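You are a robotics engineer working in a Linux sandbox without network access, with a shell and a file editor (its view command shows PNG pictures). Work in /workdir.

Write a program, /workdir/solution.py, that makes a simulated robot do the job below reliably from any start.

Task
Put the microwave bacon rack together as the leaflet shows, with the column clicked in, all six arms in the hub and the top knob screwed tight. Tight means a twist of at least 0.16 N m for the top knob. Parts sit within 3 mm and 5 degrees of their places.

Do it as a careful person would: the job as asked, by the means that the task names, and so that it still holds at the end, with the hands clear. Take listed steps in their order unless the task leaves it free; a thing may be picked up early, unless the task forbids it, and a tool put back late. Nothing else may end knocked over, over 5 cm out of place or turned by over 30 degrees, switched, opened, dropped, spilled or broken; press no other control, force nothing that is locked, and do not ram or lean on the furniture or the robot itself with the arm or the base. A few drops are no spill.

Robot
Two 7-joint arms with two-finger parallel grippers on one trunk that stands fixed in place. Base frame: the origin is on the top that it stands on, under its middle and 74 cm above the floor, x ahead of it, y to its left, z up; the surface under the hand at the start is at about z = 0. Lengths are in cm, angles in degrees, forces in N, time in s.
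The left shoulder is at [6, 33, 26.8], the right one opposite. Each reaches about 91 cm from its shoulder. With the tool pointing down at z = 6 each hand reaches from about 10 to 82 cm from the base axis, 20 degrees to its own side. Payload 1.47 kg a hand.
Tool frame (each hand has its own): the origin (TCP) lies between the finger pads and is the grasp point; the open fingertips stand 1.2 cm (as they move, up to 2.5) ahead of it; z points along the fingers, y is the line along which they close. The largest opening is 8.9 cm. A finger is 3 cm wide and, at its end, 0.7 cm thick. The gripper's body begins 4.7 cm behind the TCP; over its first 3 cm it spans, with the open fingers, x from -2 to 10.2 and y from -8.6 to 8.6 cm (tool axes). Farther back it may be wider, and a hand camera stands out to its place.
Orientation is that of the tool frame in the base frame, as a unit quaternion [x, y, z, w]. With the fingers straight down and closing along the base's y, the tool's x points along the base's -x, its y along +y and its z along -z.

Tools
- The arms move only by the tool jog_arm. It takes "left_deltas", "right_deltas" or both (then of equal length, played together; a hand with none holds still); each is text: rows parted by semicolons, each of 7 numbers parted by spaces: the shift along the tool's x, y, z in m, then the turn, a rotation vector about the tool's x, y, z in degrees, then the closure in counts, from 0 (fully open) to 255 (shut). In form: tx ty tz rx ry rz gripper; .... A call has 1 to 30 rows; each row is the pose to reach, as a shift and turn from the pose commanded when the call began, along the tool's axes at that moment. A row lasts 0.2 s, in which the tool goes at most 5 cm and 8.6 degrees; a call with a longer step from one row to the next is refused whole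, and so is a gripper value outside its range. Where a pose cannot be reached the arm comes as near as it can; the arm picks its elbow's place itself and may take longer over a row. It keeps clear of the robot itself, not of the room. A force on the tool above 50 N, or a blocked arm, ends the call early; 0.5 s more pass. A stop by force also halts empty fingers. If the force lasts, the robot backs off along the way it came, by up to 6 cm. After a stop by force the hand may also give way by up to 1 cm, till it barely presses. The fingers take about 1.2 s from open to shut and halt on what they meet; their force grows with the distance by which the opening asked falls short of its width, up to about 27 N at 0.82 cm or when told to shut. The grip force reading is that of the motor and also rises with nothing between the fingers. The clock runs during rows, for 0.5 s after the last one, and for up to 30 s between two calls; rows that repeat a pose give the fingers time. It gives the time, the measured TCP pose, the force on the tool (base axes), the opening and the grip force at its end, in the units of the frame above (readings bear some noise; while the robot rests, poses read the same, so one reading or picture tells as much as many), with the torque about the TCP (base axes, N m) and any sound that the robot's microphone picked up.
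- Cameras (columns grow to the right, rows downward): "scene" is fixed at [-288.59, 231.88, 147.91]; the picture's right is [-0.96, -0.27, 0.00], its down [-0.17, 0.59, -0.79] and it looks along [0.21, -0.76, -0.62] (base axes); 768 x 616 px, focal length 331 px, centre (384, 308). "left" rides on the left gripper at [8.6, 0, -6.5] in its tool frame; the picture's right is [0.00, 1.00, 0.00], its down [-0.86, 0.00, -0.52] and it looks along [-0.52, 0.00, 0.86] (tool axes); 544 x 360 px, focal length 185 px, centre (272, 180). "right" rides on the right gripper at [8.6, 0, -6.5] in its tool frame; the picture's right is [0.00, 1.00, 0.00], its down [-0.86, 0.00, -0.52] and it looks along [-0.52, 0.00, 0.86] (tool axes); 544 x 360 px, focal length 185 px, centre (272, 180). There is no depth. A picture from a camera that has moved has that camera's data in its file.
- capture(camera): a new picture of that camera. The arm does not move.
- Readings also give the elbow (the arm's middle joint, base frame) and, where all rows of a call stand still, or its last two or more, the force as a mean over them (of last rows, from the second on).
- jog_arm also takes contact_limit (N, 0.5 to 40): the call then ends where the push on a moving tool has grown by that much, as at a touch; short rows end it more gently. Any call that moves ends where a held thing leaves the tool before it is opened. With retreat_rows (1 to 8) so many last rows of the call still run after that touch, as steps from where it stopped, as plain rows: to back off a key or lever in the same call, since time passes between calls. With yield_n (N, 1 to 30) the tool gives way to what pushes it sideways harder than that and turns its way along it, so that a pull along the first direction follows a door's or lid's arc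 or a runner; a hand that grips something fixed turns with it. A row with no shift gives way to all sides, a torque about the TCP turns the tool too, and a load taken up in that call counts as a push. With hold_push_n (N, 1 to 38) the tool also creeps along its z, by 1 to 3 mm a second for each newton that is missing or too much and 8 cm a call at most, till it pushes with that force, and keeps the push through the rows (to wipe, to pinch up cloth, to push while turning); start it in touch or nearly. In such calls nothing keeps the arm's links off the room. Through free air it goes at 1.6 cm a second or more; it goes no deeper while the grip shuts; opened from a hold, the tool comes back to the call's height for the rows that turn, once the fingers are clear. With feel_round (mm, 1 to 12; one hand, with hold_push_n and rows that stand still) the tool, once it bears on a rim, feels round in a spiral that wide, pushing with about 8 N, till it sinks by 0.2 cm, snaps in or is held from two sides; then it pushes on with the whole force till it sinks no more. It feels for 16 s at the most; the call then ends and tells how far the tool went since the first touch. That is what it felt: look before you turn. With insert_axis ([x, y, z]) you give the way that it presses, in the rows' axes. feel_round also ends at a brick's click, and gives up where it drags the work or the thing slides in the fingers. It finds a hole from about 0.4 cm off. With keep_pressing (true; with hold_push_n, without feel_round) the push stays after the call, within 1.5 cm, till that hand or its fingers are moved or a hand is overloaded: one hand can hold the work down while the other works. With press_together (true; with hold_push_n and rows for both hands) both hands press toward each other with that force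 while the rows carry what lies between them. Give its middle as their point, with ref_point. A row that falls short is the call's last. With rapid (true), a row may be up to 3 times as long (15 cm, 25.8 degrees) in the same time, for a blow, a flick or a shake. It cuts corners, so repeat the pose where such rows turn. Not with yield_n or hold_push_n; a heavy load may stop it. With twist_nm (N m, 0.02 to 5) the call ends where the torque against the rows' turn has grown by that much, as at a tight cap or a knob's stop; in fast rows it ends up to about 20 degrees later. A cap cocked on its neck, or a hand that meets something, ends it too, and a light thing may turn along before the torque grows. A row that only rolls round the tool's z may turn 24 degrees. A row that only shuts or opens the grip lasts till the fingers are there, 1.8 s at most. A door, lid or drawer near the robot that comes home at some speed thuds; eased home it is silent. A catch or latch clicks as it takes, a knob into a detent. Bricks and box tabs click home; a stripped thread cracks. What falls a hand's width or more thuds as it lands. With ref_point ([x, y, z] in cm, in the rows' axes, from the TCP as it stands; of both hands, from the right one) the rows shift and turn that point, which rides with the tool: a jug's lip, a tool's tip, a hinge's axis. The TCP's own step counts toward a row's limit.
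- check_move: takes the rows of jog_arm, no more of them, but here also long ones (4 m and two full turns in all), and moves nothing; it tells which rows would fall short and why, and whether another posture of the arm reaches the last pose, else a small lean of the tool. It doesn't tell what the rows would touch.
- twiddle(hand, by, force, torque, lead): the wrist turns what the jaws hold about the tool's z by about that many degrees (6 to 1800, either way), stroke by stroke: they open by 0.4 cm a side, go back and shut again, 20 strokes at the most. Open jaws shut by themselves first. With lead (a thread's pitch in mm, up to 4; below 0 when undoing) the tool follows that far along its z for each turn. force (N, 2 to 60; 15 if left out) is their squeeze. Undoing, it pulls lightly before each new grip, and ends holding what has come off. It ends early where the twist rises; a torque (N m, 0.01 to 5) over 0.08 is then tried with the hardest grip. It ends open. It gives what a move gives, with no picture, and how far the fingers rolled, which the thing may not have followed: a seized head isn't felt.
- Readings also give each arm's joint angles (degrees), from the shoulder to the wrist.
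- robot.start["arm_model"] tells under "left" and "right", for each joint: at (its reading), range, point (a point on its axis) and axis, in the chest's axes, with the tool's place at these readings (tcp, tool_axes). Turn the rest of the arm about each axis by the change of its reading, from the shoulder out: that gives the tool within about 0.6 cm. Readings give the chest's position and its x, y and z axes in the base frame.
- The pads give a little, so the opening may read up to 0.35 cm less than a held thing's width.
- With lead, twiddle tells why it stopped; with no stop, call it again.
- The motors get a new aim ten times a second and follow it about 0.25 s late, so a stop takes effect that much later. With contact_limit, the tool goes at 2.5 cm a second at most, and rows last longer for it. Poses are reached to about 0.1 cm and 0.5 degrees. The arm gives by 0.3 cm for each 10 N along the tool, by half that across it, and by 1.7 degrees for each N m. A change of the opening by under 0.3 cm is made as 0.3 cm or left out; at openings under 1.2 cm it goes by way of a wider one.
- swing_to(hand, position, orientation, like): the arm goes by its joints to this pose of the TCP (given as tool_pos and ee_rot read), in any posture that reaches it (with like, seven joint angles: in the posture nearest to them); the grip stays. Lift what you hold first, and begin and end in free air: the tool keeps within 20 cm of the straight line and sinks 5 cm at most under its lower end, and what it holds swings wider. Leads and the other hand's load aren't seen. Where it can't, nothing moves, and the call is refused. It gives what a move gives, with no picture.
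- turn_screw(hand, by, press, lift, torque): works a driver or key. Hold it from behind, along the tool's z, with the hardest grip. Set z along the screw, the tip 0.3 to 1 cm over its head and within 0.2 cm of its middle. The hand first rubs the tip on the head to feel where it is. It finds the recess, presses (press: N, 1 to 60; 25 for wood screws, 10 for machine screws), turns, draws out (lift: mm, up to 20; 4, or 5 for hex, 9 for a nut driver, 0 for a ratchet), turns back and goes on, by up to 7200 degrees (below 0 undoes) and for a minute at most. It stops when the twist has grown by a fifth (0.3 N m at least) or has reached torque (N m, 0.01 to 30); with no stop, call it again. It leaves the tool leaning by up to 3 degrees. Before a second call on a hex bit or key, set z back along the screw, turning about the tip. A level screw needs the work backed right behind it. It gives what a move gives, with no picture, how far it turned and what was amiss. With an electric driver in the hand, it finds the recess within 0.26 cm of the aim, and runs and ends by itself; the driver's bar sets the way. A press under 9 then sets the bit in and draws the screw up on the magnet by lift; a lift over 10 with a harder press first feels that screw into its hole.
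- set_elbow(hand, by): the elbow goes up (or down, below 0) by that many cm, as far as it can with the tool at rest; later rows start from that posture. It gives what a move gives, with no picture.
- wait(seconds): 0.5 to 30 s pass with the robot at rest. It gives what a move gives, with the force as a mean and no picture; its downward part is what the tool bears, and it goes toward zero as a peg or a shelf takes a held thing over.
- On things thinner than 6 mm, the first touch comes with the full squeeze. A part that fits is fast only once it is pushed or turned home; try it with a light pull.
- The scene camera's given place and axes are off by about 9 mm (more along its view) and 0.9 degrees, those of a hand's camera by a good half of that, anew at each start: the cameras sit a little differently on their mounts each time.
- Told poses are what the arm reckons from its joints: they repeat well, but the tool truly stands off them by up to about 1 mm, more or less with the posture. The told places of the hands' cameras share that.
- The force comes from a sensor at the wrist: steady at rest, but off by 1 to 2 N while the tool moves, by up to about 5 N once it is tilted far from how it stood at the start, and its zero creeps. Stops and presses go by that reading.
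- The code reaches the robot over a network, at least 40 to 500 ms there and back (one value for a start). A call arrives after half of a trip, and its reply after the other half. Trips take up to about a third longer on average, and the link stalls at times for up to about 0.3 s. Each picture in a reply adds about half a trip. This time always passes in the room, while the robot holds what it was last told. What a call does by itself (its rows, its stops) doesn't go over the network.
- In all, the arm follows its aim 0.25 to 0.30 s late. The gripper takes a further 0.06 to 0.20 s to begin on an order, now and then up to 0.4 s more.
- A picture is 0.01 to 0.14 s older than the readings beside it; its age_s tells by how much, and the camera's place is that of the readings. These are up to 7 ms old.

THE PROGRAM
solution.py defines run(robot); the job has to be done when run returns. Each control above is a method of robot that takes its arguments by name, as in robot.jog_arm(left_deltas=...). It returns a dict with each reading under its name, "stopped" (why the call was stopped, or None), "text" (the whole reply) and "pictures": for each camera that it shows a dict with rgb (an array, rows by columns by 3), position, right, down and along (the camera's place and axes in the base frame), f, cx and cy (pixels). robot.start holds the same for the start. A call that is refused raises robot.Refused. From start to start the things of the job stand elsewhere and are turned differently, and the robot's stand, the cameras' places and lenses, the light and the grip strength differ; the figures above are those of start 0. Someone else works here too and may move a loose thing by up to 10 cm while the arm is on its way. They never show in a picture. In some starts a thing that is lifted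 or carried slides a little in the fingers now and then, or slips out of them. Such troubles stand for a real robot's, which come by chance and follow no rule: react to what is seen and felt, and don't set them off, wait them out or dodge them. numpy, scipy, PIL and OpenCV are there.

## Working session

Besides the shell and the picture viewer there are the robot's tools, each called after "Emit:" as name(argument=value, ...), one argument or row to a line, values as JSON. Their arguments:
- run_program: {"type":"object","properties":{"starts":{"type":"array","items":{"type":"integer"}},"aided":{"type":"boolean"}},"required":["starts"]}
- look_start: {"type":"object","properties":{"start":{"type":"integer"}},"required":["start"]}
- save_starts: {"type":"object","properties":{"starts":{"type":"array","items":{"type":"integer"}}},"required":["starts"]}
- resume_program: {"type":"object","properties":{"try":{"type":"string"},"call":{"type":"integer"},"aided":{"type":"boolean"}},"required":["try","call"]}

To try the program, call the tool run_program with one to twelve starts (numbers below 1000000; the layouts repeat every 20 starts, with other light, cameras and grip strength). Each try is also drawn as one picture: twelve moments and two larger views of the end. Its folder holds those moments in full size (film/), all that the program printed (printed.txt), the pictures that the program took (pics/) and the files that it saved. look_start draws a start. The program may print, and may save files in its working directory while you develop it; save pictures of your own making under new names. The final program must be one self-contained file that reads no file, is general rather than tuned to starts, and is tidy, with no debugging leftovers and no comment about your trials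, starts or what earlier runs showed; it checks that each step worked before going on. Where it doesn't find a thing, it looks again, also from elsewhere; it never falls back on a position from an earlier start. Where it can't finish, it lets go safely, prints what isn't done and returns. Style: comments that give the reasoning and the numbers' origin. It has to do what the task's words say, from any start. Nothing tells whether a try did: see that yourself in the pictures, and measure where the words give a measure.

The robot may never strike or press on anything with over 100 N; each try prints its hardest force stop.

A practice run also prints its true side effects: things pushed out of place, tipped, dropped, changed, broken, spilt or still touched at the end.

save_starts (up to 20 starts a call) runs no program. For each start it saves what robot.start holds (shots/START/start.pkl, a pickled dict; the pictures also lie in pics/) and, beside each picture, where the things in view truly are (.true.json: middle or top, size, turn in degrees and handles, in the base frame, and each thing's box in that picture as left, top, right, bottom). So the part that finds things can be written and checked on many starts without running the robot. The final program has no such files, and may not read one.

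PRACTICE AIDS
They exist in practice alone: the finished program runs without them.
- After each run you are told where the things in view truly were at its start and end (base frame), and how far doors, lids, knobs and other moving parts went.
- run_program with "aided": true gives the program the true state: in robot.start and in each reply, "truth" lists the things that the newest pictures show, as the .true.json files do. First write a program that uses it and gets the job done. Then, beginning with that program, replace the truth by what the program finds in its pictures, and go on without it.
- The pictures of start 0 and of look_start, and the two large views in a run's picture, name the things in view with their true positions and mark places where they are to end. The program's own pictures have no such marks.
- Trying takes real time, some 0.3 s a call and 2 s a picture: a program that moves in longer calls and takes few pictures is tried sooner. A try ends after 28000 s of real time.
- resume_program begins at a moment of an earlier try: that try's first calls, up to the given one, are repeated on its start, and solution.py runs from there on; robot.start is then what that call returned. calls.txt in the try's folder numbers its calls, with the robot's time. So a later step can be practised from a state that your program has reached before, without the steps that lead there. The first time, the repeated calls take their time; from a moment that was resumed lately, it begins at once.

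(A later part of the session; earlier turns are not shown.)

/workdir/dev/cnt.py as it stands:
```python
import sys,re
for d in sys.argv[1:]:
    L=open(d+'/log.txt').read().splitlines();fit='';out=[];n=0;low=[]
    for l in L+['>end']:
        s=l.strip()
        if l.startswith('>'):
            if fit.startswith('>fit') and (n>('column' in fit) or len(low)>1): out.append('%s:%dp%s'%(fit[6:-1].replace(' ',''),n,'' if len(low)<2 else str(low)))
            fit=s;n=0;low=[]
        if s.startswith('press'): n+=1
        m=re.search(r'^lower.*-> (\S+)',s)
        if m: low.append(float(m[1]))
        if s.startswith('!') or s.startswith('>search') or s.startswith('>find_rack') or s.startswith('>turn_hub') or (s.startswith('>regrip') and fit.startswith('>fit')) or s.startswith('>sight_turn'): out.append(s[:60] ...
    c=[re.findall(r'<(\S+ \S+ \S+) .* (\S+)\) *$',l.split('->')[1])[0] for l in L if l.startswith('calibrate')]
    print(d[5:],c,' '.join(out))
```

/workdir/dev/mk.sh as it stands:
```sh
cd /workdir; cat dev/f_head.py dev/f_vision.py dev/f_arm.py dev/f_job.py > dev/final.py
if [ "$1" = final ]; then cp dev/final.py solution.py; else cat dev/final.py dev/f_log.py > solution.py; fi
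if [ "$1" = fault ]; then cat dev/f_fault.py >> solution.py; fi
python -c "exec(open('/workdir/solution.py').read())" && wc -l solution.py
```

Emit:
run_program(
  starts=[101,103,105,108,112,115,117,119],
  aided=true,
)

```text
start 101: the program ran to its end; ended at 750 s after 497 calls; force stops 0; side effects: none; picture: runs/038_start101/film.png
truly, at the start (base frame, cm): drip dish middle [33.2, 19.9, 1.5], turned -81.0 degrees; round grate middle [31.1, 53.7, 1.7], turned -90.0 degrees; rack hub middle [25.5, 39.7, 2.2], turned -90.0 degrees; rack arm middle [36.7, -18.5, 2.1], turned -81.0 degrees; rack arm middle [32.8, -19.2, 2.1], turned -81.0 degrees; rack arm middle [28.8, -19.8, 2.1], turned -81.0 degrees; splatter shield middle [24.5, -6.0, 2.5], turned -81.0 degrees; rack column middle [36.0, 39.0, 10.4], turned -90.0 degrees; bacon rack leaflet middle [56.4, 31.5, 13.3], turned -90.0 degrees; second bacon rack tray middle [25.3, -10.6, 1.0], turned -81.0 degrees
truly, at the end (base frame, cm): drip dish middle [33.2, 19.8, 1.5], turned -81.0 degrees; round grate middle [33.3, 19.8, 2.0], turned -141.0 degrees; rack hub middle [33.3, 19.8, 15.8], turned -140.0 degrees; rack arm middle [37.9, 18.1, 16.0], turned -20.0 degrees; rack arm middle [32.5, 24.7, 16.0], turned 100.0 degrees; rack arm middle [34.1, 15.0, 16.0], turned -80.0 degrees; rack arm middle [28.6, 21.5, 16.0], turned 160.0 degrees; rack arm middle [37.1, 22.9, 16.0], turned 40.0 degrees; rack arm middle [29.5, 16.7, 16.0], turned -140.0 degrees; splatter shield middle [33.2, 19.9, 17.6], turned -42.0 degrees; top knob middle [33.2, 19.8, 21.1], turned 169.0 degrees; bacon rack leaflet middle [56.4, 31.5, 13.3], turned -90.0 degrees; first bacon rack tray middle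 [27.5, 48.5, 1.3], turned -90.0 degrees; second bacon rack tray middle [25.3, -10.6, 1.0], turned -81.0 degrees
The rack is together and the knob is tight.
VERDICT gra 0.10/0.0/t0 col 0.00/0.0/t0 hub 0.10/0.0/t0 shi 0.10/0.0/t0 kno 0.00/0.0/t0 | 6 arms off 0.14 tilt 3 | hub yaw [1.0]

start 103: the program ran to its end; ended at 799 s after 472 calls; force stops 0; side effects: none; picture: runs/038_start103/film.png
truly, at the start (base frame, cm): drip dish middle [31.5, 20.4, 1.5], turned -82.0 degrees; round grate middle [30.5, 53.4, 1.6], turned -91.0 degrees; rack hub middle [24.7, 39.5, 2.2], turned -91.0 degrees; rack arm middle [38.2, -17.7, 2.1], turned -82.0 degrees; rack arm middle [34.2, -18.3, 2.1], turned -82.0 degrees; rack arm middle [30.3, -18.9, 2.1], turned -82.0 degrees; rack arm middle [26.3, -19.5, 2.1], turned -82.0 degrees; rack arm middle [22.4, -20.1, 2.1], turned -82.0 degrees; rack arm middle [18.4, -20.7, 2.1], turned -82.0 degrees; splatter shield middle [26.2, -5.0, 2.5], turned -82.0 degrees; rack column middle [35.2, 38.7, 10.4], turned -91.0 degrees; bacon rack leaflet middle [54.9, 23.5, 13.3], turned -87.0 degrees; second bacon rack tray middle [26.9, -9.6, 1.0], turned -82.0 degrees
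truly, at the end (base frame, cm): drip dish middle [31.6, 20.4, 1.5], turned -83.0 degrees; round grate middle [31.6, 20.5, 2.0], turned -173.0 degrees; rack hub middle [31.7, 20.4, 15.8], turned -142.0 degrees; rack arm middle [36.2, 18.5, 16.0], turned -22.0 degrees; rack arm middle [27.8, 17.3, 16.0], turned -142.0 degrees; rack arm middle [31.0, 25.2, 16.0], turned 98.0 degrees; rack arm middle [35.6, 23.4, 16.0], turned 38.0 degrees; rack arm middle [27.1, 22.2, 16.0], turned 158.0 degrees; rack arm middle [32.3, 15.5, 16.0], turned -82.0 degrees; splatter shield middle [31.7, 20.4, 17.6], turned -46.0 degrees; rack column middle [31.6, 20.4, 10.8], turned -142.0 degrees; top knob middle [31.6, 20.4, 21.1], turned 160.0 degrees; bacon rack leaflet middle [54.9, 23.5, 13.3], turned -87.0 degrees; first bacon rack tray middle [26.8, 48.2, 1.3], turned -91.0 degrees; second bacon rack tray middle [26.9, -9.6, 1.0], turned -82.0 degrees
The rack is together and the knob is tight.
VERDICT gra 0.10/0.0/t0 col 0.00/0.0/t0 hub 0.10/0.0/t0 shi 0.10/0.0/t0 kno 0.00/0.0/t0 | 6 arms off 0.19 tilt 3 | hub yaw [1.0]

start 105: the program ran to its end; ended at 703 s after 471 calls; force stops 0; side effects: none; picture: runs/038_start105/film.png
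truly, at the start (base frame, cm): drip dish middle [23.9, 24.8, 1.5], turned -76.0 degrees; round grate middle [26.1, 58.7, 1.7], turned -90.0 degrees; rack hub middle [20.5, 44.7, 2.2], turned -90.0 degrees; rack arm middle [33.6, -13.2, 2.1], turned -85.0 degrees; rack arm middle [29.6, -13.6, 2.1], turned -85.0 degrees; rack arm middle [25.6, -14.0, 2.1], turned -85.0 degrees; rack arm middle [21.6, -14.4, 2.1], turned -85.0 degrees; splatter shield middle [22.3, 0.1, 2.5], turned -85.0 degrees; rack column middle [31.0, 44.0, 10.4], turned -90.0 degrees; bacon rack leaflet middle [50.3, 24.9, 13.3], turned -91.0 degrees; second bacon rack tray middle [22.7, -4.5, 1.0], turned -85.0 degrees; first bacon rack tray middle [22.5, 53.5, 1.3], turned -90.0 degrees
truly, at the end (base frame, cm): drip dish middle [24.0, 24.8, 1.5], turned -76.0 degrees; round grate middle [23.9, 24.8, 2.0], turned -167.0 degrees; rack hub middle [24.0, 24.8, 15.8], turned -135.0 degrees; rack arm middle [22.7, 29.6, 16.0], turned 105.0 degrees; rack arm middle [28.7, 23.6, 16.0], turned -15.0 degrees; rack arm middle [20.5, 21.4, 16.0], turned -135.0 degrees; rack arm middle [19.2, 26.1, 16.0], turned 165.0 degrees; rack arm middle [27.4, 28.3, 16.0], turned 45.0 degrees; rack arm middle [25.3, 20.1, 16.0], turned -75.0 degrees; splatter shield middle [24.0, 24.9, 17.6], turned -46.0 degrees; rack column middle [24.0, 24.8, 10.8], turned -135.0 degrees; top knob middle [24.0, 24.8, 21.1], turned 150.0 degrees; bacon rack leaflet middle [50.3, 24.9, 13.3], turned -91.0 degrees; first bacon rack tray middle [22.5, 53.5, 1.3], turned -90.0 degrees; second bacon rack tray middle [22.7, -4.5, 1.0], turned -85.0 degrees
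The rack is together and the knob is tight.
VERDICT gra 0.10/0.0/t0 col 0.00/0.0/t0 hub 0.00/0.0/t0 shi 0.10/0.0/t0 kno 0.00/0.0/t0 | 6 arms off 0.16 tilt 3 | hub yaw [1.0]

start 108: the program ran to its end; ended at 705 s after 471 calls; force stops 0; side effects: none; picture: runs/038_start108/film.png
truly, at the start (base frame, cm): drip dish middle [30.0, 22.7, 1.5], turned -90.0 degrees; round grate middle [31.1, 53.7, 1.7], turned -90.0 degrees; rack hub middle [25.5, 39.7, 2.2], turned -90.0 degrees; rack arm middle [38.7, -20.4, 2.1], turned -83.0 degrees; rack arm middle [34.7, -20.9, 2.1], turned -83.0 degrees; rack arm middle [30.7, -21.4, 2.1], turned -83.0 degrees; rack arm middle [26.8, -22.0, 2.1], turned -83.0 degrees; splatter shield middle [26.9, -7.5, 2.5], turned -83.0 degrees; rack column middle [36.0, 39.0, 10.4], turned -90.0 degrees; bacon rack leaflet middle [56.0, 23.1, 13.3], turned -92.0 degrees; second bacon rack tray middle [27.5, -12.1, 1.0], turned -83.0 degrees; first bacon rack tray middle [27.5, 48.5, 1.3], turned -90.0 degrees
truly, at the end (base frame, cm): drip dish middle [30.1, 22.7, 1.5], turned -90.0 degrees; round grate middle [30.0, 22.7, 2.0], turned -151.0 degrees; rack hub middle [30.1, 22.7, 15.8], turned -150.0 degrees; rack arm middle [34.4, 25.1, 16.0], turned 30.0 degrees; rack arm middle [30.1, 17.7, 16.0], turned -90.0 degrees; rack arm middle [25.8, 20.2, 16.0], turned -150.0 degrees; rack arm middle [25.9, 25.2, 16.0], turned 150.0 degrees; rack arm middle [30.2, 27.6, 16.0], turned 90.0 degrees; rack arm middle [34.4, 20.2, 16.0], turned -30.0 degrees; splatter shield middle [30.1, 22.7, 17.6], turned -43.0 degrees; rack column middle [30.1, 22.7, 10.8], turned -90.0 degrees; top knob middle [30.1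, 22.7, 21.1], turned 164.0 degrees; bacon rack leaflet middle [56.0, 23.1, 13.3], turned -92.0 degrees; first bacon rack tray middle [27.4, 48.5, 1.3], turned -90.0 degrees
The rack is together and the knob is tight.
VERDICT gra 0.10/0.0/t0 col 0.00/0.0/t0 hub 0.00/0.0/t0 shi 0.00/0.0/t0 kno 0.00/0.0/t0 | 6 arms off 0.10 tilt 3 | hub yaw [0.0]

start 112: the program ran to its end; ended at 854 s after 491 calls; force stops 0; side effects: none; picture: runs/038_start112/film.png
truly, at the start (base frame, cm): drip dish middle [23.8, 18.9, 1.5], turned 162.0 degrees; round grate middle [29.9, 53.1, 1.6], turned -87.0 degrees; rack hub middle [25.1, 38.8, 2.2], turned -87.0 degrees; rack arm middle [37.5, -19.7, 2.1], turned -80.0 degrees; rack arm middle [33.6, -20.4, 2.1], turned -80.0 degrees; rack arm middle [29.6, -21.1, 2.1], turned -80.0 degrees; rack arm middle [25.7, -21.8, 2.1], turned -80.0 degrees; rack arm middle [21.8, -22.4, 2.1], turned -80.0 degrees; splatter shield middle [25.2, -7.3, 2.5], turned -80.0 degrees; rack column middle [35.7, 38.7, 10.4], turned -87.0 degrees; bacon rack leaflet middle [53.8, 21.3, 13.3], turned -91.0 degrees; second bacon rack tray middle [26.0, -11.9, 1.0], turned -80.0 degrees
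truly, at the end (base frame, cm): drip dish middle [23.9, 18.9, 1.5], turned 162.0 degrees; round grate middle [24.0, 18.8, 2.0], turned -167.0 degrees; rack hub middle [23.9, 18.9, 15.8], turned -137.0 degrees; rack arm middle [28.6, 17.4, 16.0], turned -17.0 degrees; rack arm middle [25.0, 14.1, 16.0], turned -77.0 degrees; rack arm middle [22.8, 23.7, 16.0], turned 103.0 degrees; rack arm middle [20.3, 15.6, 16.0], turned -137.0 degrees; rack arm middle [19.2, 20.3, 16.0], turned 163.0 degrees; rack arm middle [27.5, 22.2, 16.0], turned 43.0 degrees; splatter shield middle [23.9, 18.9, 17.6], turned -51.0 degrees; rack column middle [23.9, 18.9, 10.8], turned -136.0 degrees; top knob middle [23.9, 18.9, 21.1], turned 168.0 degrees; bacon rack leaflet middle [53.8, 21.3, 13.3], turned -91.0 degrees; first bacon rack tray middle [26.5, 47.7, 1.3], turned -86.0 degrees; second bacon rack tray middle [26.0, -11.9, 1.0], turned -80.0 degrees
The rack is together and the knob is tight.
VERDICT gra 0.14/0.0/t0 col 0.00/0.0/t0 hub 0.00/0.0/t0 shi 0.00/0.0/t0 kno 0.00/0.0/t0 | 6 arms off 0.12 tilt 3 | hub yaw [1.0]

start 115: the program ran to its end; ended at 769 s after 514 calls; force stops 0; side effects: none; picture: runs/038_start115/film.png
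truly, at the start (base frame, cm): drip dish middle [29.0, 9.5, 1.5], turned -84.0 degrees; round grate middle [36.1, 43.7, 1.7], turned -90.0 degrees; rack hub middle [30.5, 29.7, 2.2], turned -90.0 degrees; rack arm middle [43.0, -27.3, 2.1], turned -80.0 degrees; rack arm middle [39.0, -28.0, 2.1], turned -80.0 degrees; rack arm middle [35.1, -28.7, 2.1], turned -80.0 degrees; rack arm middle [31.1, -29.4, 2.1], turned -80.0 degrees; splatter shield middle [30.6, -14.9, 2.5], turned -80.0 degrees; rack column middle [41.0, 29.0, 10.4], turned -90.0 degrees; bacon rack leaflet middle [61.4, 12.9, 13.3], turned -89.0 degrees; second bacon rack tray middle [31.4, -19.5, 1.0], turned -80.0 degrees
truly, at the end (base frame, cm): drip dish middle [29.0, 9.5, 1.5], turned -84.0 degrees; round grate middle [29.1, 9.4, 2.0], turned -144.0 degrees; rack hub middle [29.0, 9.5, 15.8], turned -144.0 degrees; rack arm middle [28.5, 14.4, 16.0], turned 96.0 degrees; rack arm middle [33.0, 12.4, 16.0], turned 36.0 degrees; rack arm middle [29.6, 4.6, 16.0], turned -84.0 degrees; rack arm middle [25.1, 6.6, 16.0], turned -144.0 degrees; rack arm middle [33.6, 7.5, 16.0], turned -24.0 degrees; rack arm middle [24.5, 11.5, 16.0], turned 156.0 degrees; splatter shield middle [29.0, 9.5, 17.6], turned -63.0 degrees; rack column middle [29.0, 9.5, 10.8], turned -144.0 degrees; top knob middle [29.0, 9.5, 21.1], turned -175.0 degrees; bacon rack leaflet middle [61.4, 12.9, 13.3], turned -89.0 degrees; first bacon rack tray middle [32.4, 38.5, 1.3], turned -90.0 degrees; second bacon rack tray middle [31.4, -19.5, 1.0], turned -80.0 degrees
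The rack is together and the knob is tight.
VERDICT gra 0.14/0.0/t0 col 0.00/0.0/t0 hub 0.00/0.0/t0 shi 0.00/0.0/t0 kno 0.00/0.0/t0 | 6 arms off 0.12 tilt 3 | hub yaw [0.0]

start 117: the program ran to its end; ended at 786 s after 485 calls; force stops 0; side effects: none; picture: runs/038_start117/film.png
truly, at the start (base frame, cm): drip dish middle [22.8, 13.5, 1.5], turned 78.0 degrees; round grate middle [30.1, 47.8, 1.6], turned -86.0 degrees; rack hub middle [25.5, 33.4, 2.2], turned -86.0 degrees; rack arm middle [37.2, -25.4, 2.1], turned -84.0 degrees; rack arm middle [33.3, -25.8, 2.1], turned -84.0 degrees; rack arm middle [29.3, -26.3, 2.1], turned -84.0 degrees; rack arm middle [25.3, -26.7, 2.1], turned -84.0 degrees; rack arm middle [21.3, -27.1, 2.1], turned -84.0 degrees; splatter shield middle [25.8, -12.2, 2.5], turned -84.0 degrees; rack column middle [36.1, 33.5, 10.4], turned -86.0 degrees; bacon rack leaflet middle [56.1, 14.9, 13.3], turned -93.0 degrees; second bacon rack tray middle [26.3, -16.8, 1.0], turned -84.0 degrees
truly, at the end (base frame, cm): drip dish middle [22.9, 13.5, 1.5], turned 78.0 degrees; round grate middle [22.9, 13.3, 2.0], turned -162.0 degrees; rack hub middle [22.9, 13.5, 15.8], turned -163.0 degrees; rack arm middle [26.5, 10.1, 16.0], turned -43.0 degrees; rack arm middle [21.8, 8.7, 16.0], turned -103.0 degrees; rack arm middle [19.3, 16.8, 16.0], turned 137.0 degrees; rack arm middle [24.1, 18.3, 16.0], turned 77.0 degrees; rack arm middle [27.6, 14.9, 16.0], turned 17.0 degrees; rack arm middle [18.2, 12.0, 16.0], turned -163.0 degrees; splatter shield middle [22.9, 13.5, 17.6], turned -67.0 degrees; top knob middle [22.9, 13.5, 21.1], turned 167.0 degrees; bacon rack leaflet middle [56.1, 14.9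, 13.3], turned -93.0 degrees; first bacon rack tray middle [26.9, 42.3, 1.3], turned -86.0 degrees; second bacon rack tray middle [26.3, -16.8, 1.0], turned -84.0 degrees
The rack is together and the knob is tight.
VERDICT gra 0.20/0.0/t0 col 0.00/0.0/t0 hub 0.00/0.0/t0 shi 0.00/0.0/t0 kno 0.00/0.0/t0 | 6 arms off 0.18 tilt 3 | hub yaw [-1.0]

start 119: the program ran to its end; ended at 809 s after 509 calls; force stops 0; side effects: none; picture: runs/038_start119/film.png
truly, at the start (base frame, cm): drip dish middle [22.4, 18.1, 1.5], turned 79.0 degrees; round grate middle [31.8, 52.4, 1.6], turned -94.0 degrees; rack hub middle [25.3, 38.8, 2.2], turned -94.0 degrees; rack arm middle [36.5, -19.7, 2.1], turned -91.0 degrees; rack arm middle [32.5, -19.7, 2.1], turned -91.0 degrees; rack arm middle [28.5, -19.6, 2.1], turned -91.0 degrees; rack arm middle [24.5, -19.6, 2.1], turned -91.0 degrees; rack arm middle [20.5, -19.5, 2.1], turned -91.0 degrees; splatter shield middle [26.6, -5.3, 2.5], turned -91.0 degrees; rack column middle [35.7, 37.3, 10.4], turned -94.0 degrees; top knob middle [18.6, 46.1, 1.8], turned -94.0 degrees; bacon rack leaflet middle [54.7, 19.2, 13.3], turned -91.0 degrees; second bacon rack tray middle [26.6, -9.9, 1.0], turned -91.0 degrees
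truly, at the end (base frame, cm): drip dish middle [22.4, 18.0, 1.5], turned 79.0 degrees; round grate middle [22.4, 18.0, 2.0], turned 169.0 degrees; rack hub middle [22.4, 18.0, 15.8], turned -161.0 degrees; rack arm middle [27.1, 19.7, 16.0], turned 19.0 degrees; rack arm middle [17.8, 16.4, 16.0], turned -161.0 degrees; rack arm middle [18.7, 21.2, 16.0], turned 139.0 degrees; rack arm middle [23.4, 22.9, 16.0], turned 79.0 degrees; rack arm middle [21.6, 13.2, 16.0], turned -101.0 degrees; rack arm middle [26.2, 14.8, 16.0], turned -41.0 degrees; splatter shield middle [22.4, 18.0, 17.6], turned -77.0 degrees; rack column middle [22.4, 18.0, 10.8], turned -161.0 degrees; top knob middle [22.4, 18.0, 21.1], turned 149.0 degrees; bacon rack leaflet middle [54.7, 19.2, 13.3], turned -91.0 degrees; second bacon rack tray middle [26.6, -9.9, 1.0], turned -91.0 degrees; first bacon rack tray middle [27.8, 47.4, 1.3], turned -94.0 degrees
The rack is together and the knob is tight.
VERDICT gra 0.00/0.0/t0 col 0.00/0.0/t0 hub 0.00/0.0/t0 shi 0.00/0.0/t0 kno 0.00/0.0/t0 | 6 arms off 0.14 tilt 3 | hub yaw [0.0]
```

```bash
cd /workdir; mkdir -p dev_bak3; cp dev/f_*.py dev/mk.sh dev/final.py dev_bak3/; python dev/cnt.py runs/038_start*; grep -il "refus\|blocked" runs/038_start*/log.txt; grep -h -i "refus\|blocked\|Lost\|Trouble" runs/038_start*/log.txt | cut -c1-200 | head -20; cat dev/f_log.py
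```

```text
038_start101 [('-0.30 -0.82 0.03', '0.86')] !posture [  41.    2.   24.  105.   -1.   73. -155.] [  28.  >turn_hub (<28.62 21.56 14.26 y159.5 t3.0>)
038_start103 [('0.39 -0.02 1.31', '0.76')] arm0:1p
038_start105 [('-0.43 -0.02 -0.46', '0.84')] 
038_start108 [('-0.58 0.12 -0.52', '0.89')] hub:1p arm3:1p
038_start112 [('0.23 -0.09 0.34', '0.88')] arm0:1p arm3:1p arm5:3p[1.63, 1.68, 0.12]
038_start115 [('-0.19 -0.28 0.46', '0.89')] !take Lost('the fingers did not close on the hub') >search (hub (<30.49 29.70 0.45 y-30.2 t0.0>)) hub:1p >turn_hub (<24.56 11.71 14.26 y153.4 t3.0>)
038_start117 [('-0.00 -0.18 0.33', '0.86')] arm4:1p >turn_hub (<19.26 17.00 14.26 y136.1 t3.0>)
038_start119 [('0.01 -0.13 -0.27', '0.80')] hub:1p >turn_hub (<18.68 21.22 14.26 y140.7 t3.0>) !line_up Lost('the shield has left the fingers') >search (shield ())
 !take Lost('the fingers did not close on the hub')
 !line_up Lost('the shield has left the fingers')


import pickle,builtins,time as _t
np.set_printoptions(precision=2,suppress=True,linewidth=190)
def log(*a):
    with open('log.txt','a') as f: builtins.print(*a,file=f)
def fm(x):
    if isinstance(x,np.ndarray) and x.shape==(4,4): return '<%.2f %.2f %.2f y%.1f t%.1f>'%(*x[:3,3],yaw_of(x) if x[2,2]>0 else heading_of(x),np.degrees(np.arccos(min(1,abs(x[2,2])))))
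    if isinstance(x,Part): return x.name
    if isinstance(x,(View,Shape,Group,Job,Arm)): return ''
    if isinstance(x,np.ndarray) and x.size>9: return '..'
    if isinstance(x,(list,tuple)): return '('+' '.join(filter(None,map(fm,x[:7])))+')'
    if isinstance(x,(float,np.floating)): return '%.2f'%x
    return str(x)
DEPTH=[0];SHOT=[0];J=[None]
def trace(owner,name,after=None,head=False):
    fn=getattr(owner,name) if owner else globals()[name]
    def w(*a,**k):
        if head: log(' '*DEPTH[0]+'>'+name,fm(a))
        DEPTH[0]+=1
        try: r=fn(*a,**k)
        except Exception as e:
            DEPTH[0]-=1;log(' '*DEPTH[0]+'!'+name,repr(e));raise
        DEPTH[0]-=1
        if not head: log(' '*DEPTH[0]+name,fm(a),k or '','->',fm(r),after(a[0]) if after else '')
        return r
    setattr(owner,name,w) if owner else globals().__setitem__(name,w)
def st(a):
    a=getattr(a,'arm',a);return '%s F%s T%.2f w%.2f %s'%(fm(a.tool),a.force.round(1),a.torque[2],a.width,'STOP' if a.stopped else '')
_look=Job.look
def look(self):
    r=self.robot.capture(camera='left');c=dict(r['pictures']['left']);c['rgb']=np.array(c['rgb']);import inspect
    name=inspect.stack()[1].function;c.update(name=name,joints=self.arm.joints,tool=self.arm.tool.copy(),width=self.arm.width,truth=r.get('truth'),mount=self.mount,rack=self.rack,twist=self.twist,grip=self.grip,held=self.held and self.held.name,placed=[(p.name,f) for p,f in self.placed])
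    pickle.dump(c,open('%03d_%s.pkl'%(SHOT[0],name),'wb'));log(' '*DEPTH[0]+'pic %d'%SHOT[0]);SHOT[0]+=1
    view=View(c,self.arm.tool,self.arm.width,self.mount)
    if self.held: view.blockers.append((self.held.shape,view.tool@self.grip))
    return view
Job.look=look
_note=Arm.note
def note(self,reply):
    _note(self,reply)
    for l in reply.get('text','').splitlines():
        if l.startswith('heard') or (l.startswith('stopped') and 'as much as was asked' not in l and 'torque grew' not in l) or 'first touch' in l: log('   TEXT',l[:200])
Arm.note=note
for n in('fit','centre_hub','tighten','search','find_rack_again','turn_hub','withdraw','regrip','stand_up','recover'): trace(Job,n,head=True)
for n in('take','square_up','lower','stroke','line_up'): trace(Job,n,st)
trace(Job,'sight_turn',lambda j:fm(j.rack))
for n in('inspect','sight_knob'): trace(Job,n,lambda j:'twist %.1f'%j.twist)
trace(Arm,'press',st)
_dip=Arm.dip
def dip(self,j):
    d=_dip(self,j)
    if d>1: log('   DIP %.1f'%d,self.joints.round(),j.round())
    return d
Arm.dip=dip
_swing=Arm.swing
def swing(self,j,t=None):
    try: _swing(self,j,t)
    except self.robot.Refused as e: log('!swing',e,self.joints.round(),np.round(j));raise
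    if np.abs(self.joints-j).max()>12: log('!posture',self.joints.round(),np.round(j))
Arm.swing=swing
for n in('in_hand','calibrate','find','find_fallen'): trace(None,n)
_measure=measure
def measure(views,shape,guess,span,yaws=(0,)):
    r=_measure(views,shape,guess,span,yaws)
    if len(views)==1: log(' '*DEPTH[0]+'measure',fm(r[0]),'moved %.2f %.1f fit %.2f'%(apart(r[0],guess),yaw_of(inverse(guess)@r[0]),r[1]))
    return r

_run=run
def run(robot):
    _run(robot)
    import glob
    T=pickle.load(open(sorted(glob.glob('*.pkl'))[-1],'rb'))['truth']
    if not T: return
    g=lambda n:[x for x in T if x['name']==n]
    if not g('drip dish'): return print('VERDICT no dish in the last picture')
    d=g('drip dish')[0];out=[]
    for n,z in(('round grate',2.0),('rack column',10.8),('rack hub',15.8),('splatter shield',17.6),('top knob',21.1)):
        for x in g(n): out.append('%s %.2f/%.1f/t%d'%(n.split()[1][:3],np.hypot(*np.subtract(x['centre'],d['centre'])[:2]),x['centre'][2]-z,x['tilt']))
    A=g('rack arm');e=[np.linalg.norm(np.subtract(x['centre'],d['centre'])-[*(4.9*turn(UP*(d['yaw']+60*round((x['yaw']-d['yaw'])/60)))[:2,0]),14.5]) for x in A]
    s='VERDICT %s | %d arms off %.2f tilt %d | hub yaw %s'%(' '.join(out),len(A),max(e or [9]),max([x['tilt'] for x in A] or [99]),[wrap(x['yaw']-d['yaw'],60) for x in g('rack hub')])
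    print(s);log(s)
```

```bash
cd /workdir; cat dev/f_head.py
```

```text
"""Puts the microwave bacon rack together with the left hand and its camera.

The leaflet's order is: grate, column (clicked in), hub, six arms, shield, top knob (screwed tight).
Each part is found by its colour and then measured by fitting its outline to the picture's edges.
Just before a part goes in, one picture shows both it and its seat; that takes out the arm's own
error (1 to 2 mm between postures) and any slide in the fingers.

Lengths are in cm, angles in degrees, forces in N. A frame is a 4 x 4 matrix.
"""
import math
from contextlib import suppress
from dataclasses import dataclass, replace
from functools import partial

import cv2
import numpy as np
from scipy.spatial.transform import Rotation


class Trouble(Exception):
    """A step did not work; the text says what was seen or felt."""


class Lost(Trouble):
    """A part is not where it was meant to be, so it has to be looked for."""


# ---------------------------------------------------------------- frames

UP = np.array([0.0, 0.0, 1.0])
inverse = np.linalg.inv


def turn(vector):
    """Rotation matrix of a rotation vector."""
    return cv2.Rodrigues(np.radians(np.asarray(vector, float)))[0]


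def turn_vector(matrix):
    return Rotation.from_matrix(matrix).as_rotvec(degrees=True)


def pose(place=(0, 0, 0), rotation=np.eye(3)):
    frame = np.eye(4)
    frame[:3, :3], frame[:3, 3] = rotation, place
    return frame


def upright(yaw=0.0, place=(0, 0, 0)):
    return pose(place, turn(UP * yaw))


def nudge(change, pivot=(0, 0, 0)):
    """A shift (first three numbers) and a turn about the pivot (last three)."""
    return pose(np.add(pivot, change[:3]), turn(change[3:])) @ inverse(pose(pivot))


def shifted(frame, by):
    return pose(frame[:3, 3] + by, frame[:3, :3])


def at_height(frame, z):
    return shifted(frame, UP * (z - frame[2, 3]))


def turned(frame, yaws):
    return [frame @ upright(yaw) for yaw in yaws]


def apply(frame, points):
    return np.asarray(points) @ frame[:3, :3].T + frame[:3, 3]


def apart(one, other):
    """Level distance between two frames."""
    return np.linalg.norm((one - other)[:2, 3])


def yaw_of(frame):
    return math.degrees(math.atan2(frame[1, 0] - frame[0, 1], frame[0, 0] + frame[1, 1]))


def tilt_of(frame):
    return math.degrees(math.acos(np.clip(frame[2, 2], -1, 1)))


def wrap(angle, period=360.0):
    return (angle + period / 2) % period - period / 2


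def hand_down(place, heading, pitch=0.0):
    """Fingers down, leaning forward by the pitch; the camera, behind them, looks along the heading."""
    return pose(place, turn(UP * heading) @ turn([0, -pitch, 0]) @ np.diag([-1.0, 1.0, -1.0]))


def heading_of(tool):
    return math.degrees(math.atan2(-tool[0, 1], tool[1, 1]))


def grid(*ranges):
    return np.stack(np.meshgrid(*ranges, indexing="ij"), -1)


def about(span, step):
    count = round(span / step)
    return np.arange(-count, count + 1) * step


# ---------------------------------------------------------------- outlines

def polygon(radius, corners, start=0.0):
    angles = np.radians(start + np.arange(corners) * 360 / corners)
    return radius * np.c_[np.cos(angles), np.sin(angles)]


def rectangle(x0, x1, y0, y1):
    return np.array([[x0, y0], [x1, y0], [x1, y1], [x0, y1]], float)


def hexagon(across_flats):
    """One flat faces along x."""
    return polygon(across_flats / math.sqrt(3), 6, 30)


def around(outline, count):
    return [outline @ turn(UP * 360 * k / count)[:2, :2].T for k in range(count)]


class Shape:
    """Upright prisms (outline, bottom, top) and level marks (outline, height), as points on their edges.

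    An outline is a convex polygon, counterclockwise, or the radius of a circle about the axis.
    """

    def __init__(self, prisms, marks=(), spacing=0.15):
        self.spacing = spacing
        self.points, self.tangents, self.rounds, self.solids, self.corners = [], [], [], [], []
        for outline, bottom, top in prisms:
            self.add_loop(outline, bottom)
            self.add_loop(outline, top)
            heights = bottom + self.steps(top - bottom) * (top - bottom)
            if np.ndim(outline):
                self.points += [[*corner, z] for corner in outline for z in heights]
                self.tangents += [UP] * (len(outline) * len(heights))
            else:
                self.rounds += [(outline, z) for z in heights]
                outline = polygon(outline, 32)
            self.corners.append([[*corner, z] for corner in outline for z in (bottom, top)])
            sides = (np.roll(outline, -1, 0) - outline)[:, ::-1] * [1, -1]
            sides /= np.linalg.norm(sides, axis=1)[:, None]
            self.solids.append((np.r_[np.c_[sides, np.zeros(len(sides))], [UP, -UP]],
                                np.r_[(sides * outline).sum(1), top, -bottom]))
        for outline, z in marks:
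            self.add_loop(outline, z)
        self.rounds = np.reshape(self.rounds, (-1, 2))

    def lowest(self, frame):
        """The height of its lowest corner or of its foot, which a holder may hide."""
        return apply(frame, np.vstack([*self.corners, (0, 0, 0)]))[:, 2].min()

    def steps(self, length):
        count = max(1, round(length / self.spacing))
        return (np.arange(count) + 1) / (count + 1)

    def add_loop(self, outline, z):
        if np.ndim(outline):
            for start, end in zip(outline, np.roll(outline, -1, 0)):
                length = np.linalg.norm(end - start)
                for part in self.steps(length):
                    self.points.append([*(start + (end - start) * part), z])
                    self.tangents.append([*(end - start) / length, 0])
        else:
            for x, y in polygon(1, min(120, round(2 * math.pi * outline / self.spacing))):
                self.points.append([outline * x, outline * y, z])
                self.tangents.append([-y, x, 0])

    def hides(self, points, eye, margin):
        """Which points have a prism, grown by the margin, between them and the eye."""
        hidden = np.zeros(len(points), bool)
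        for normals, offsets in self.solids:
            slope = (eye - points) @ normals.T + 1e-9
            crossing = (offsets + margin - points @ normals.T) / slope
            hidden |= np.where(slope < 0, crossing, 0).max(1) < np.where(slope > 0, crossing, 1).min(1)
        return hidden

    def edges(self, eye):
        """Points and tangents of all edges, with the two lines at which a round wall turns from the eye."""
        radius, z = np.r_[self.rounds, self.rounds].T
        aside = np.arccos(np.minimum(radius / np.linalg.norm(eye[:2]), 1)) * np.repeat([1, -1], len(self.rounds))
        angles = math.atan2(eye[1], eye[0]) + aside
        return (np.r_[self.points, np.c_[radius * np.cos(angles), radius * np.sin(angles), z]],
                np.r_[self.tangents, np.tile(UP, (len(z), 1))])


class Lattice(Shape):
    """A collar with thin rings and spokes round it; as prisms they would be too many."""

    def __init__(self, collar, bore, rings, spokes, half_width, top):
        self.rings, self.pitch, self.half_width, self.top = np.array(rings), 360 / spokes, half_width, top
        marks = [(ring + side * half_width, top) for ring in rings for side in (-1, 1)]
        spoke = rectangle(collar[0], rings[-1] - half_width, -half_width, half_width)
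        super().__init__([collar], [(bore, collar[2])] + marks + [(outline, top) for outline in around(spoke, spokes)], 0.25)

    def hides(self, points, eye, margin):
        depth = self.top + margin - points[:, 2]
        x, y, _ = (points + (eye - points) * (depth / (eye[2] - points[:, 2]))[:, None]).T
        radius, angle = np.hypot(x, y), np.radians(wrap(np.degrees(np.arctan2(y, x)), self.pitch))
        off = np.minimum(np.abs(radius[:, None] - self.rings).min(1), radius * np.abs(angle) + (radius > self.rings[-1]))
        return super().hides(points, eye, margin) | (depth > 0) & (off < self.half_width + margin)


class Group:
    """Shapes that move as one, each with its frame in the group."""

    def __init__(self, members):
        self.members = [(shape, frame, inverse(frame)) for shape, frame in members]

    def hides(self, points, eye, margin):
        return np.any([shape.hides(apply(back, points), apply(back, eye), margin)
                       for shape, _, back in self.members], 0)

    def edges(self, eye):
        points, tangents = [], []
        for shape, frame, back in self.members:
            own_points, own_tangents = shape.edges(apply(back, eye))
            points.append(apply(frame, own_points))
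            tangents.append(own_tangents @ frame[:3, :3].T)
        return np.vstack(points), np.vstack(tangents)


# ---------------------------------------------------------------- the kit

TRAY = 0.45    # height of a tray's floor
PINCH = 1.9    # the pads hold a part this far ahead of the TCP; their tips reach 0.65 farther


@dataclass(frozen=True, eq=False)
class Part:
    """A part's frame lies in the middle of its foot. The sizes are the kit's, measured with the hand camera."""
    name: str
    shape: Shape
    colour: str
    bands: tuple             # (height over the table, radii between which it shows, radii between which it doesn't)
    period: float            # it looks the same after this turn; 0 for a round part
    rest: float = TRAY       # height of its foot as it waits
    half_length: float = 0   # for a long part the radii count from a line this far to each side
    pinch: tuple = ()        # where the pads take it
    width: float = 0         # the opening read with the part in the fingers
    opening: float = 0       # as wide as its neighbours allow
    seat: tuple = (0, 0, 0)  # its place in the rack
    lead: float = 0          # this far over the seat it first meets the rack
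    meets: tuple = ()        # the parts whose outlines show where the seat is


RIM = Shape([], [(9.435, 2.87)])
SOCKET = Shape([], [(hexagon(1.4), 3.07)], 0.1)
DISH = Part("dish", Group([(RIM, pose()), (SOCKET, pose())]), "red", ((2.6, 8.2, 9.2, 10.5, 12),), 60, rest=0)
GRATE = Part(
    "grate", Lattice((2.37, 0.65, 2.38), 1.65, (3.3, 4.4, 5.5, 6.6, 7.7), 12, 0.21, 0.65),
    "grey", ((1.1, 1.5, 7.9, 8.5, 10),), 30,
    pinch=(0, 0, 1.5), width=4.6, opening=6.5, seat=(0, 0, 0.8), lead=2.3, meets=("dish",))
COLUMN = Part(
    "column",
    Shape([(1.1, 2.4, 13.27), (hexagon(1.42), 13.27, 15.05), (0.61, 15.05, 18.6), (0.38, 18.6, 19.83)]),
    "cream", tuple((z, 0, 0.6, 2, 3) for z in range(4, 20, 3)), 60,
    pinch=(0, 0, 13.95), width=1.4, opening=3.2, seat=(0, 0, 0.88), lead=2.2, meets=("dish",))
HUB = Part(
    "hub",
    Shape([(2.79, 0.1, 1.95), (1.4, 1.95, 3.48)],
          [(0.83, 3.48)] + [(pocket, 1.95) for pocket in around(rectangle(1.56, 2.4, -0.51, 0.51), 6)]),
    "red", ((2.0, 0, 2.8, 3.8, 5.5),), 60,
    pinch=(0, 0, 2.85), width=2.75, opening=4.5, seat=(0, 0, 14.05), lead=6.8, meets=("dish", "column"))
ARM = Part(
    "arm",
    Shape([(rectangle(-3.25, 3.26, -0.5, 0.5), 1.65, 3.0),    # bar
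           (rectangle(2.7, 3.26, -0.5, 0.5), 3.0, 3.33),      # lip
           (rectangle(-3.29, -2.5, -0.5, 0.5), 0.12, 2.97)]),  # peg
    "cream", ((3.1, 0, 0.5, 1.3, 2.3),), 360, half_length=2.8,
    pinch=(-1.4, 0, 2.5), width=1.0, opening=2.4, seat=(4.88, 0, 14.43), lead=3.0, meets=("hub", "arm"))
SHIELD = Part(
    "shield", Shape([(2.03, 3.1, 4.2)], [(0.62, 4.2)]),  # its red boss; the dome is clear
    "red", ((4.2, 0, 2.0, 3, 4.5),), 0,
    pinch=(0, 0, 3.55), width=4.0, opening=6.0, seat=(0, 0, 15.5), lead=3.4, meets=("dish", "column", "hub", "arm"))
KNOB = Part(
    "knob", Shape([(1.52, 1.4, 2.8), (0.78, 0, 1.4)]),
    "grey", ((2.6, 0, 1.5, 2.6, 4),), 0,
    pinch=(0, 0, 1.65), width=3.15, opening=5.0, seat=(0, 0, 20.4), lead=0.35, meets=("shield",))

# The parts that can topple, as they are then gripped: across the middle of their thickest length.
TOPPLED = {COLUMN: replace(COLUMN, pinch=(0, 0, 7.8), width=2.2, opening=3.8),
           HUB: replace(HUB, pinch=(0, 0, 1.0), width=5.5, opening=7.5),
           KNOB: replace(KNOB, pinch=(0, 0, 2.1))}

# What crosses an arm's middle line: the thin lines at its five ribs and over its peg, and its ends' edges.
ARM_LINES = np.array([(-1.19 + 0.8 * rib, 0, 3) for rib in range(5)] + [(-3.23, 0, 1.6)])
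ARM_ENDS = np.array([(-3.22, 0, 0.12), (-3.22, 0, 3), (2.76, 0, 3), (2.7, 0, 3.33), (3.27, 0, 3.33)])
DROOP = nudge([0.03, 0, -0.02, 0, 3, 0], (-2.9, 0, 0.8))  # the play of its peg lets a seated arm hang by 3 degrees
THREAD = 0.7   # the knob sinks this far from the thread's tip to the shield ...
LEAD = 0.125   # ... by this much in each turn
```

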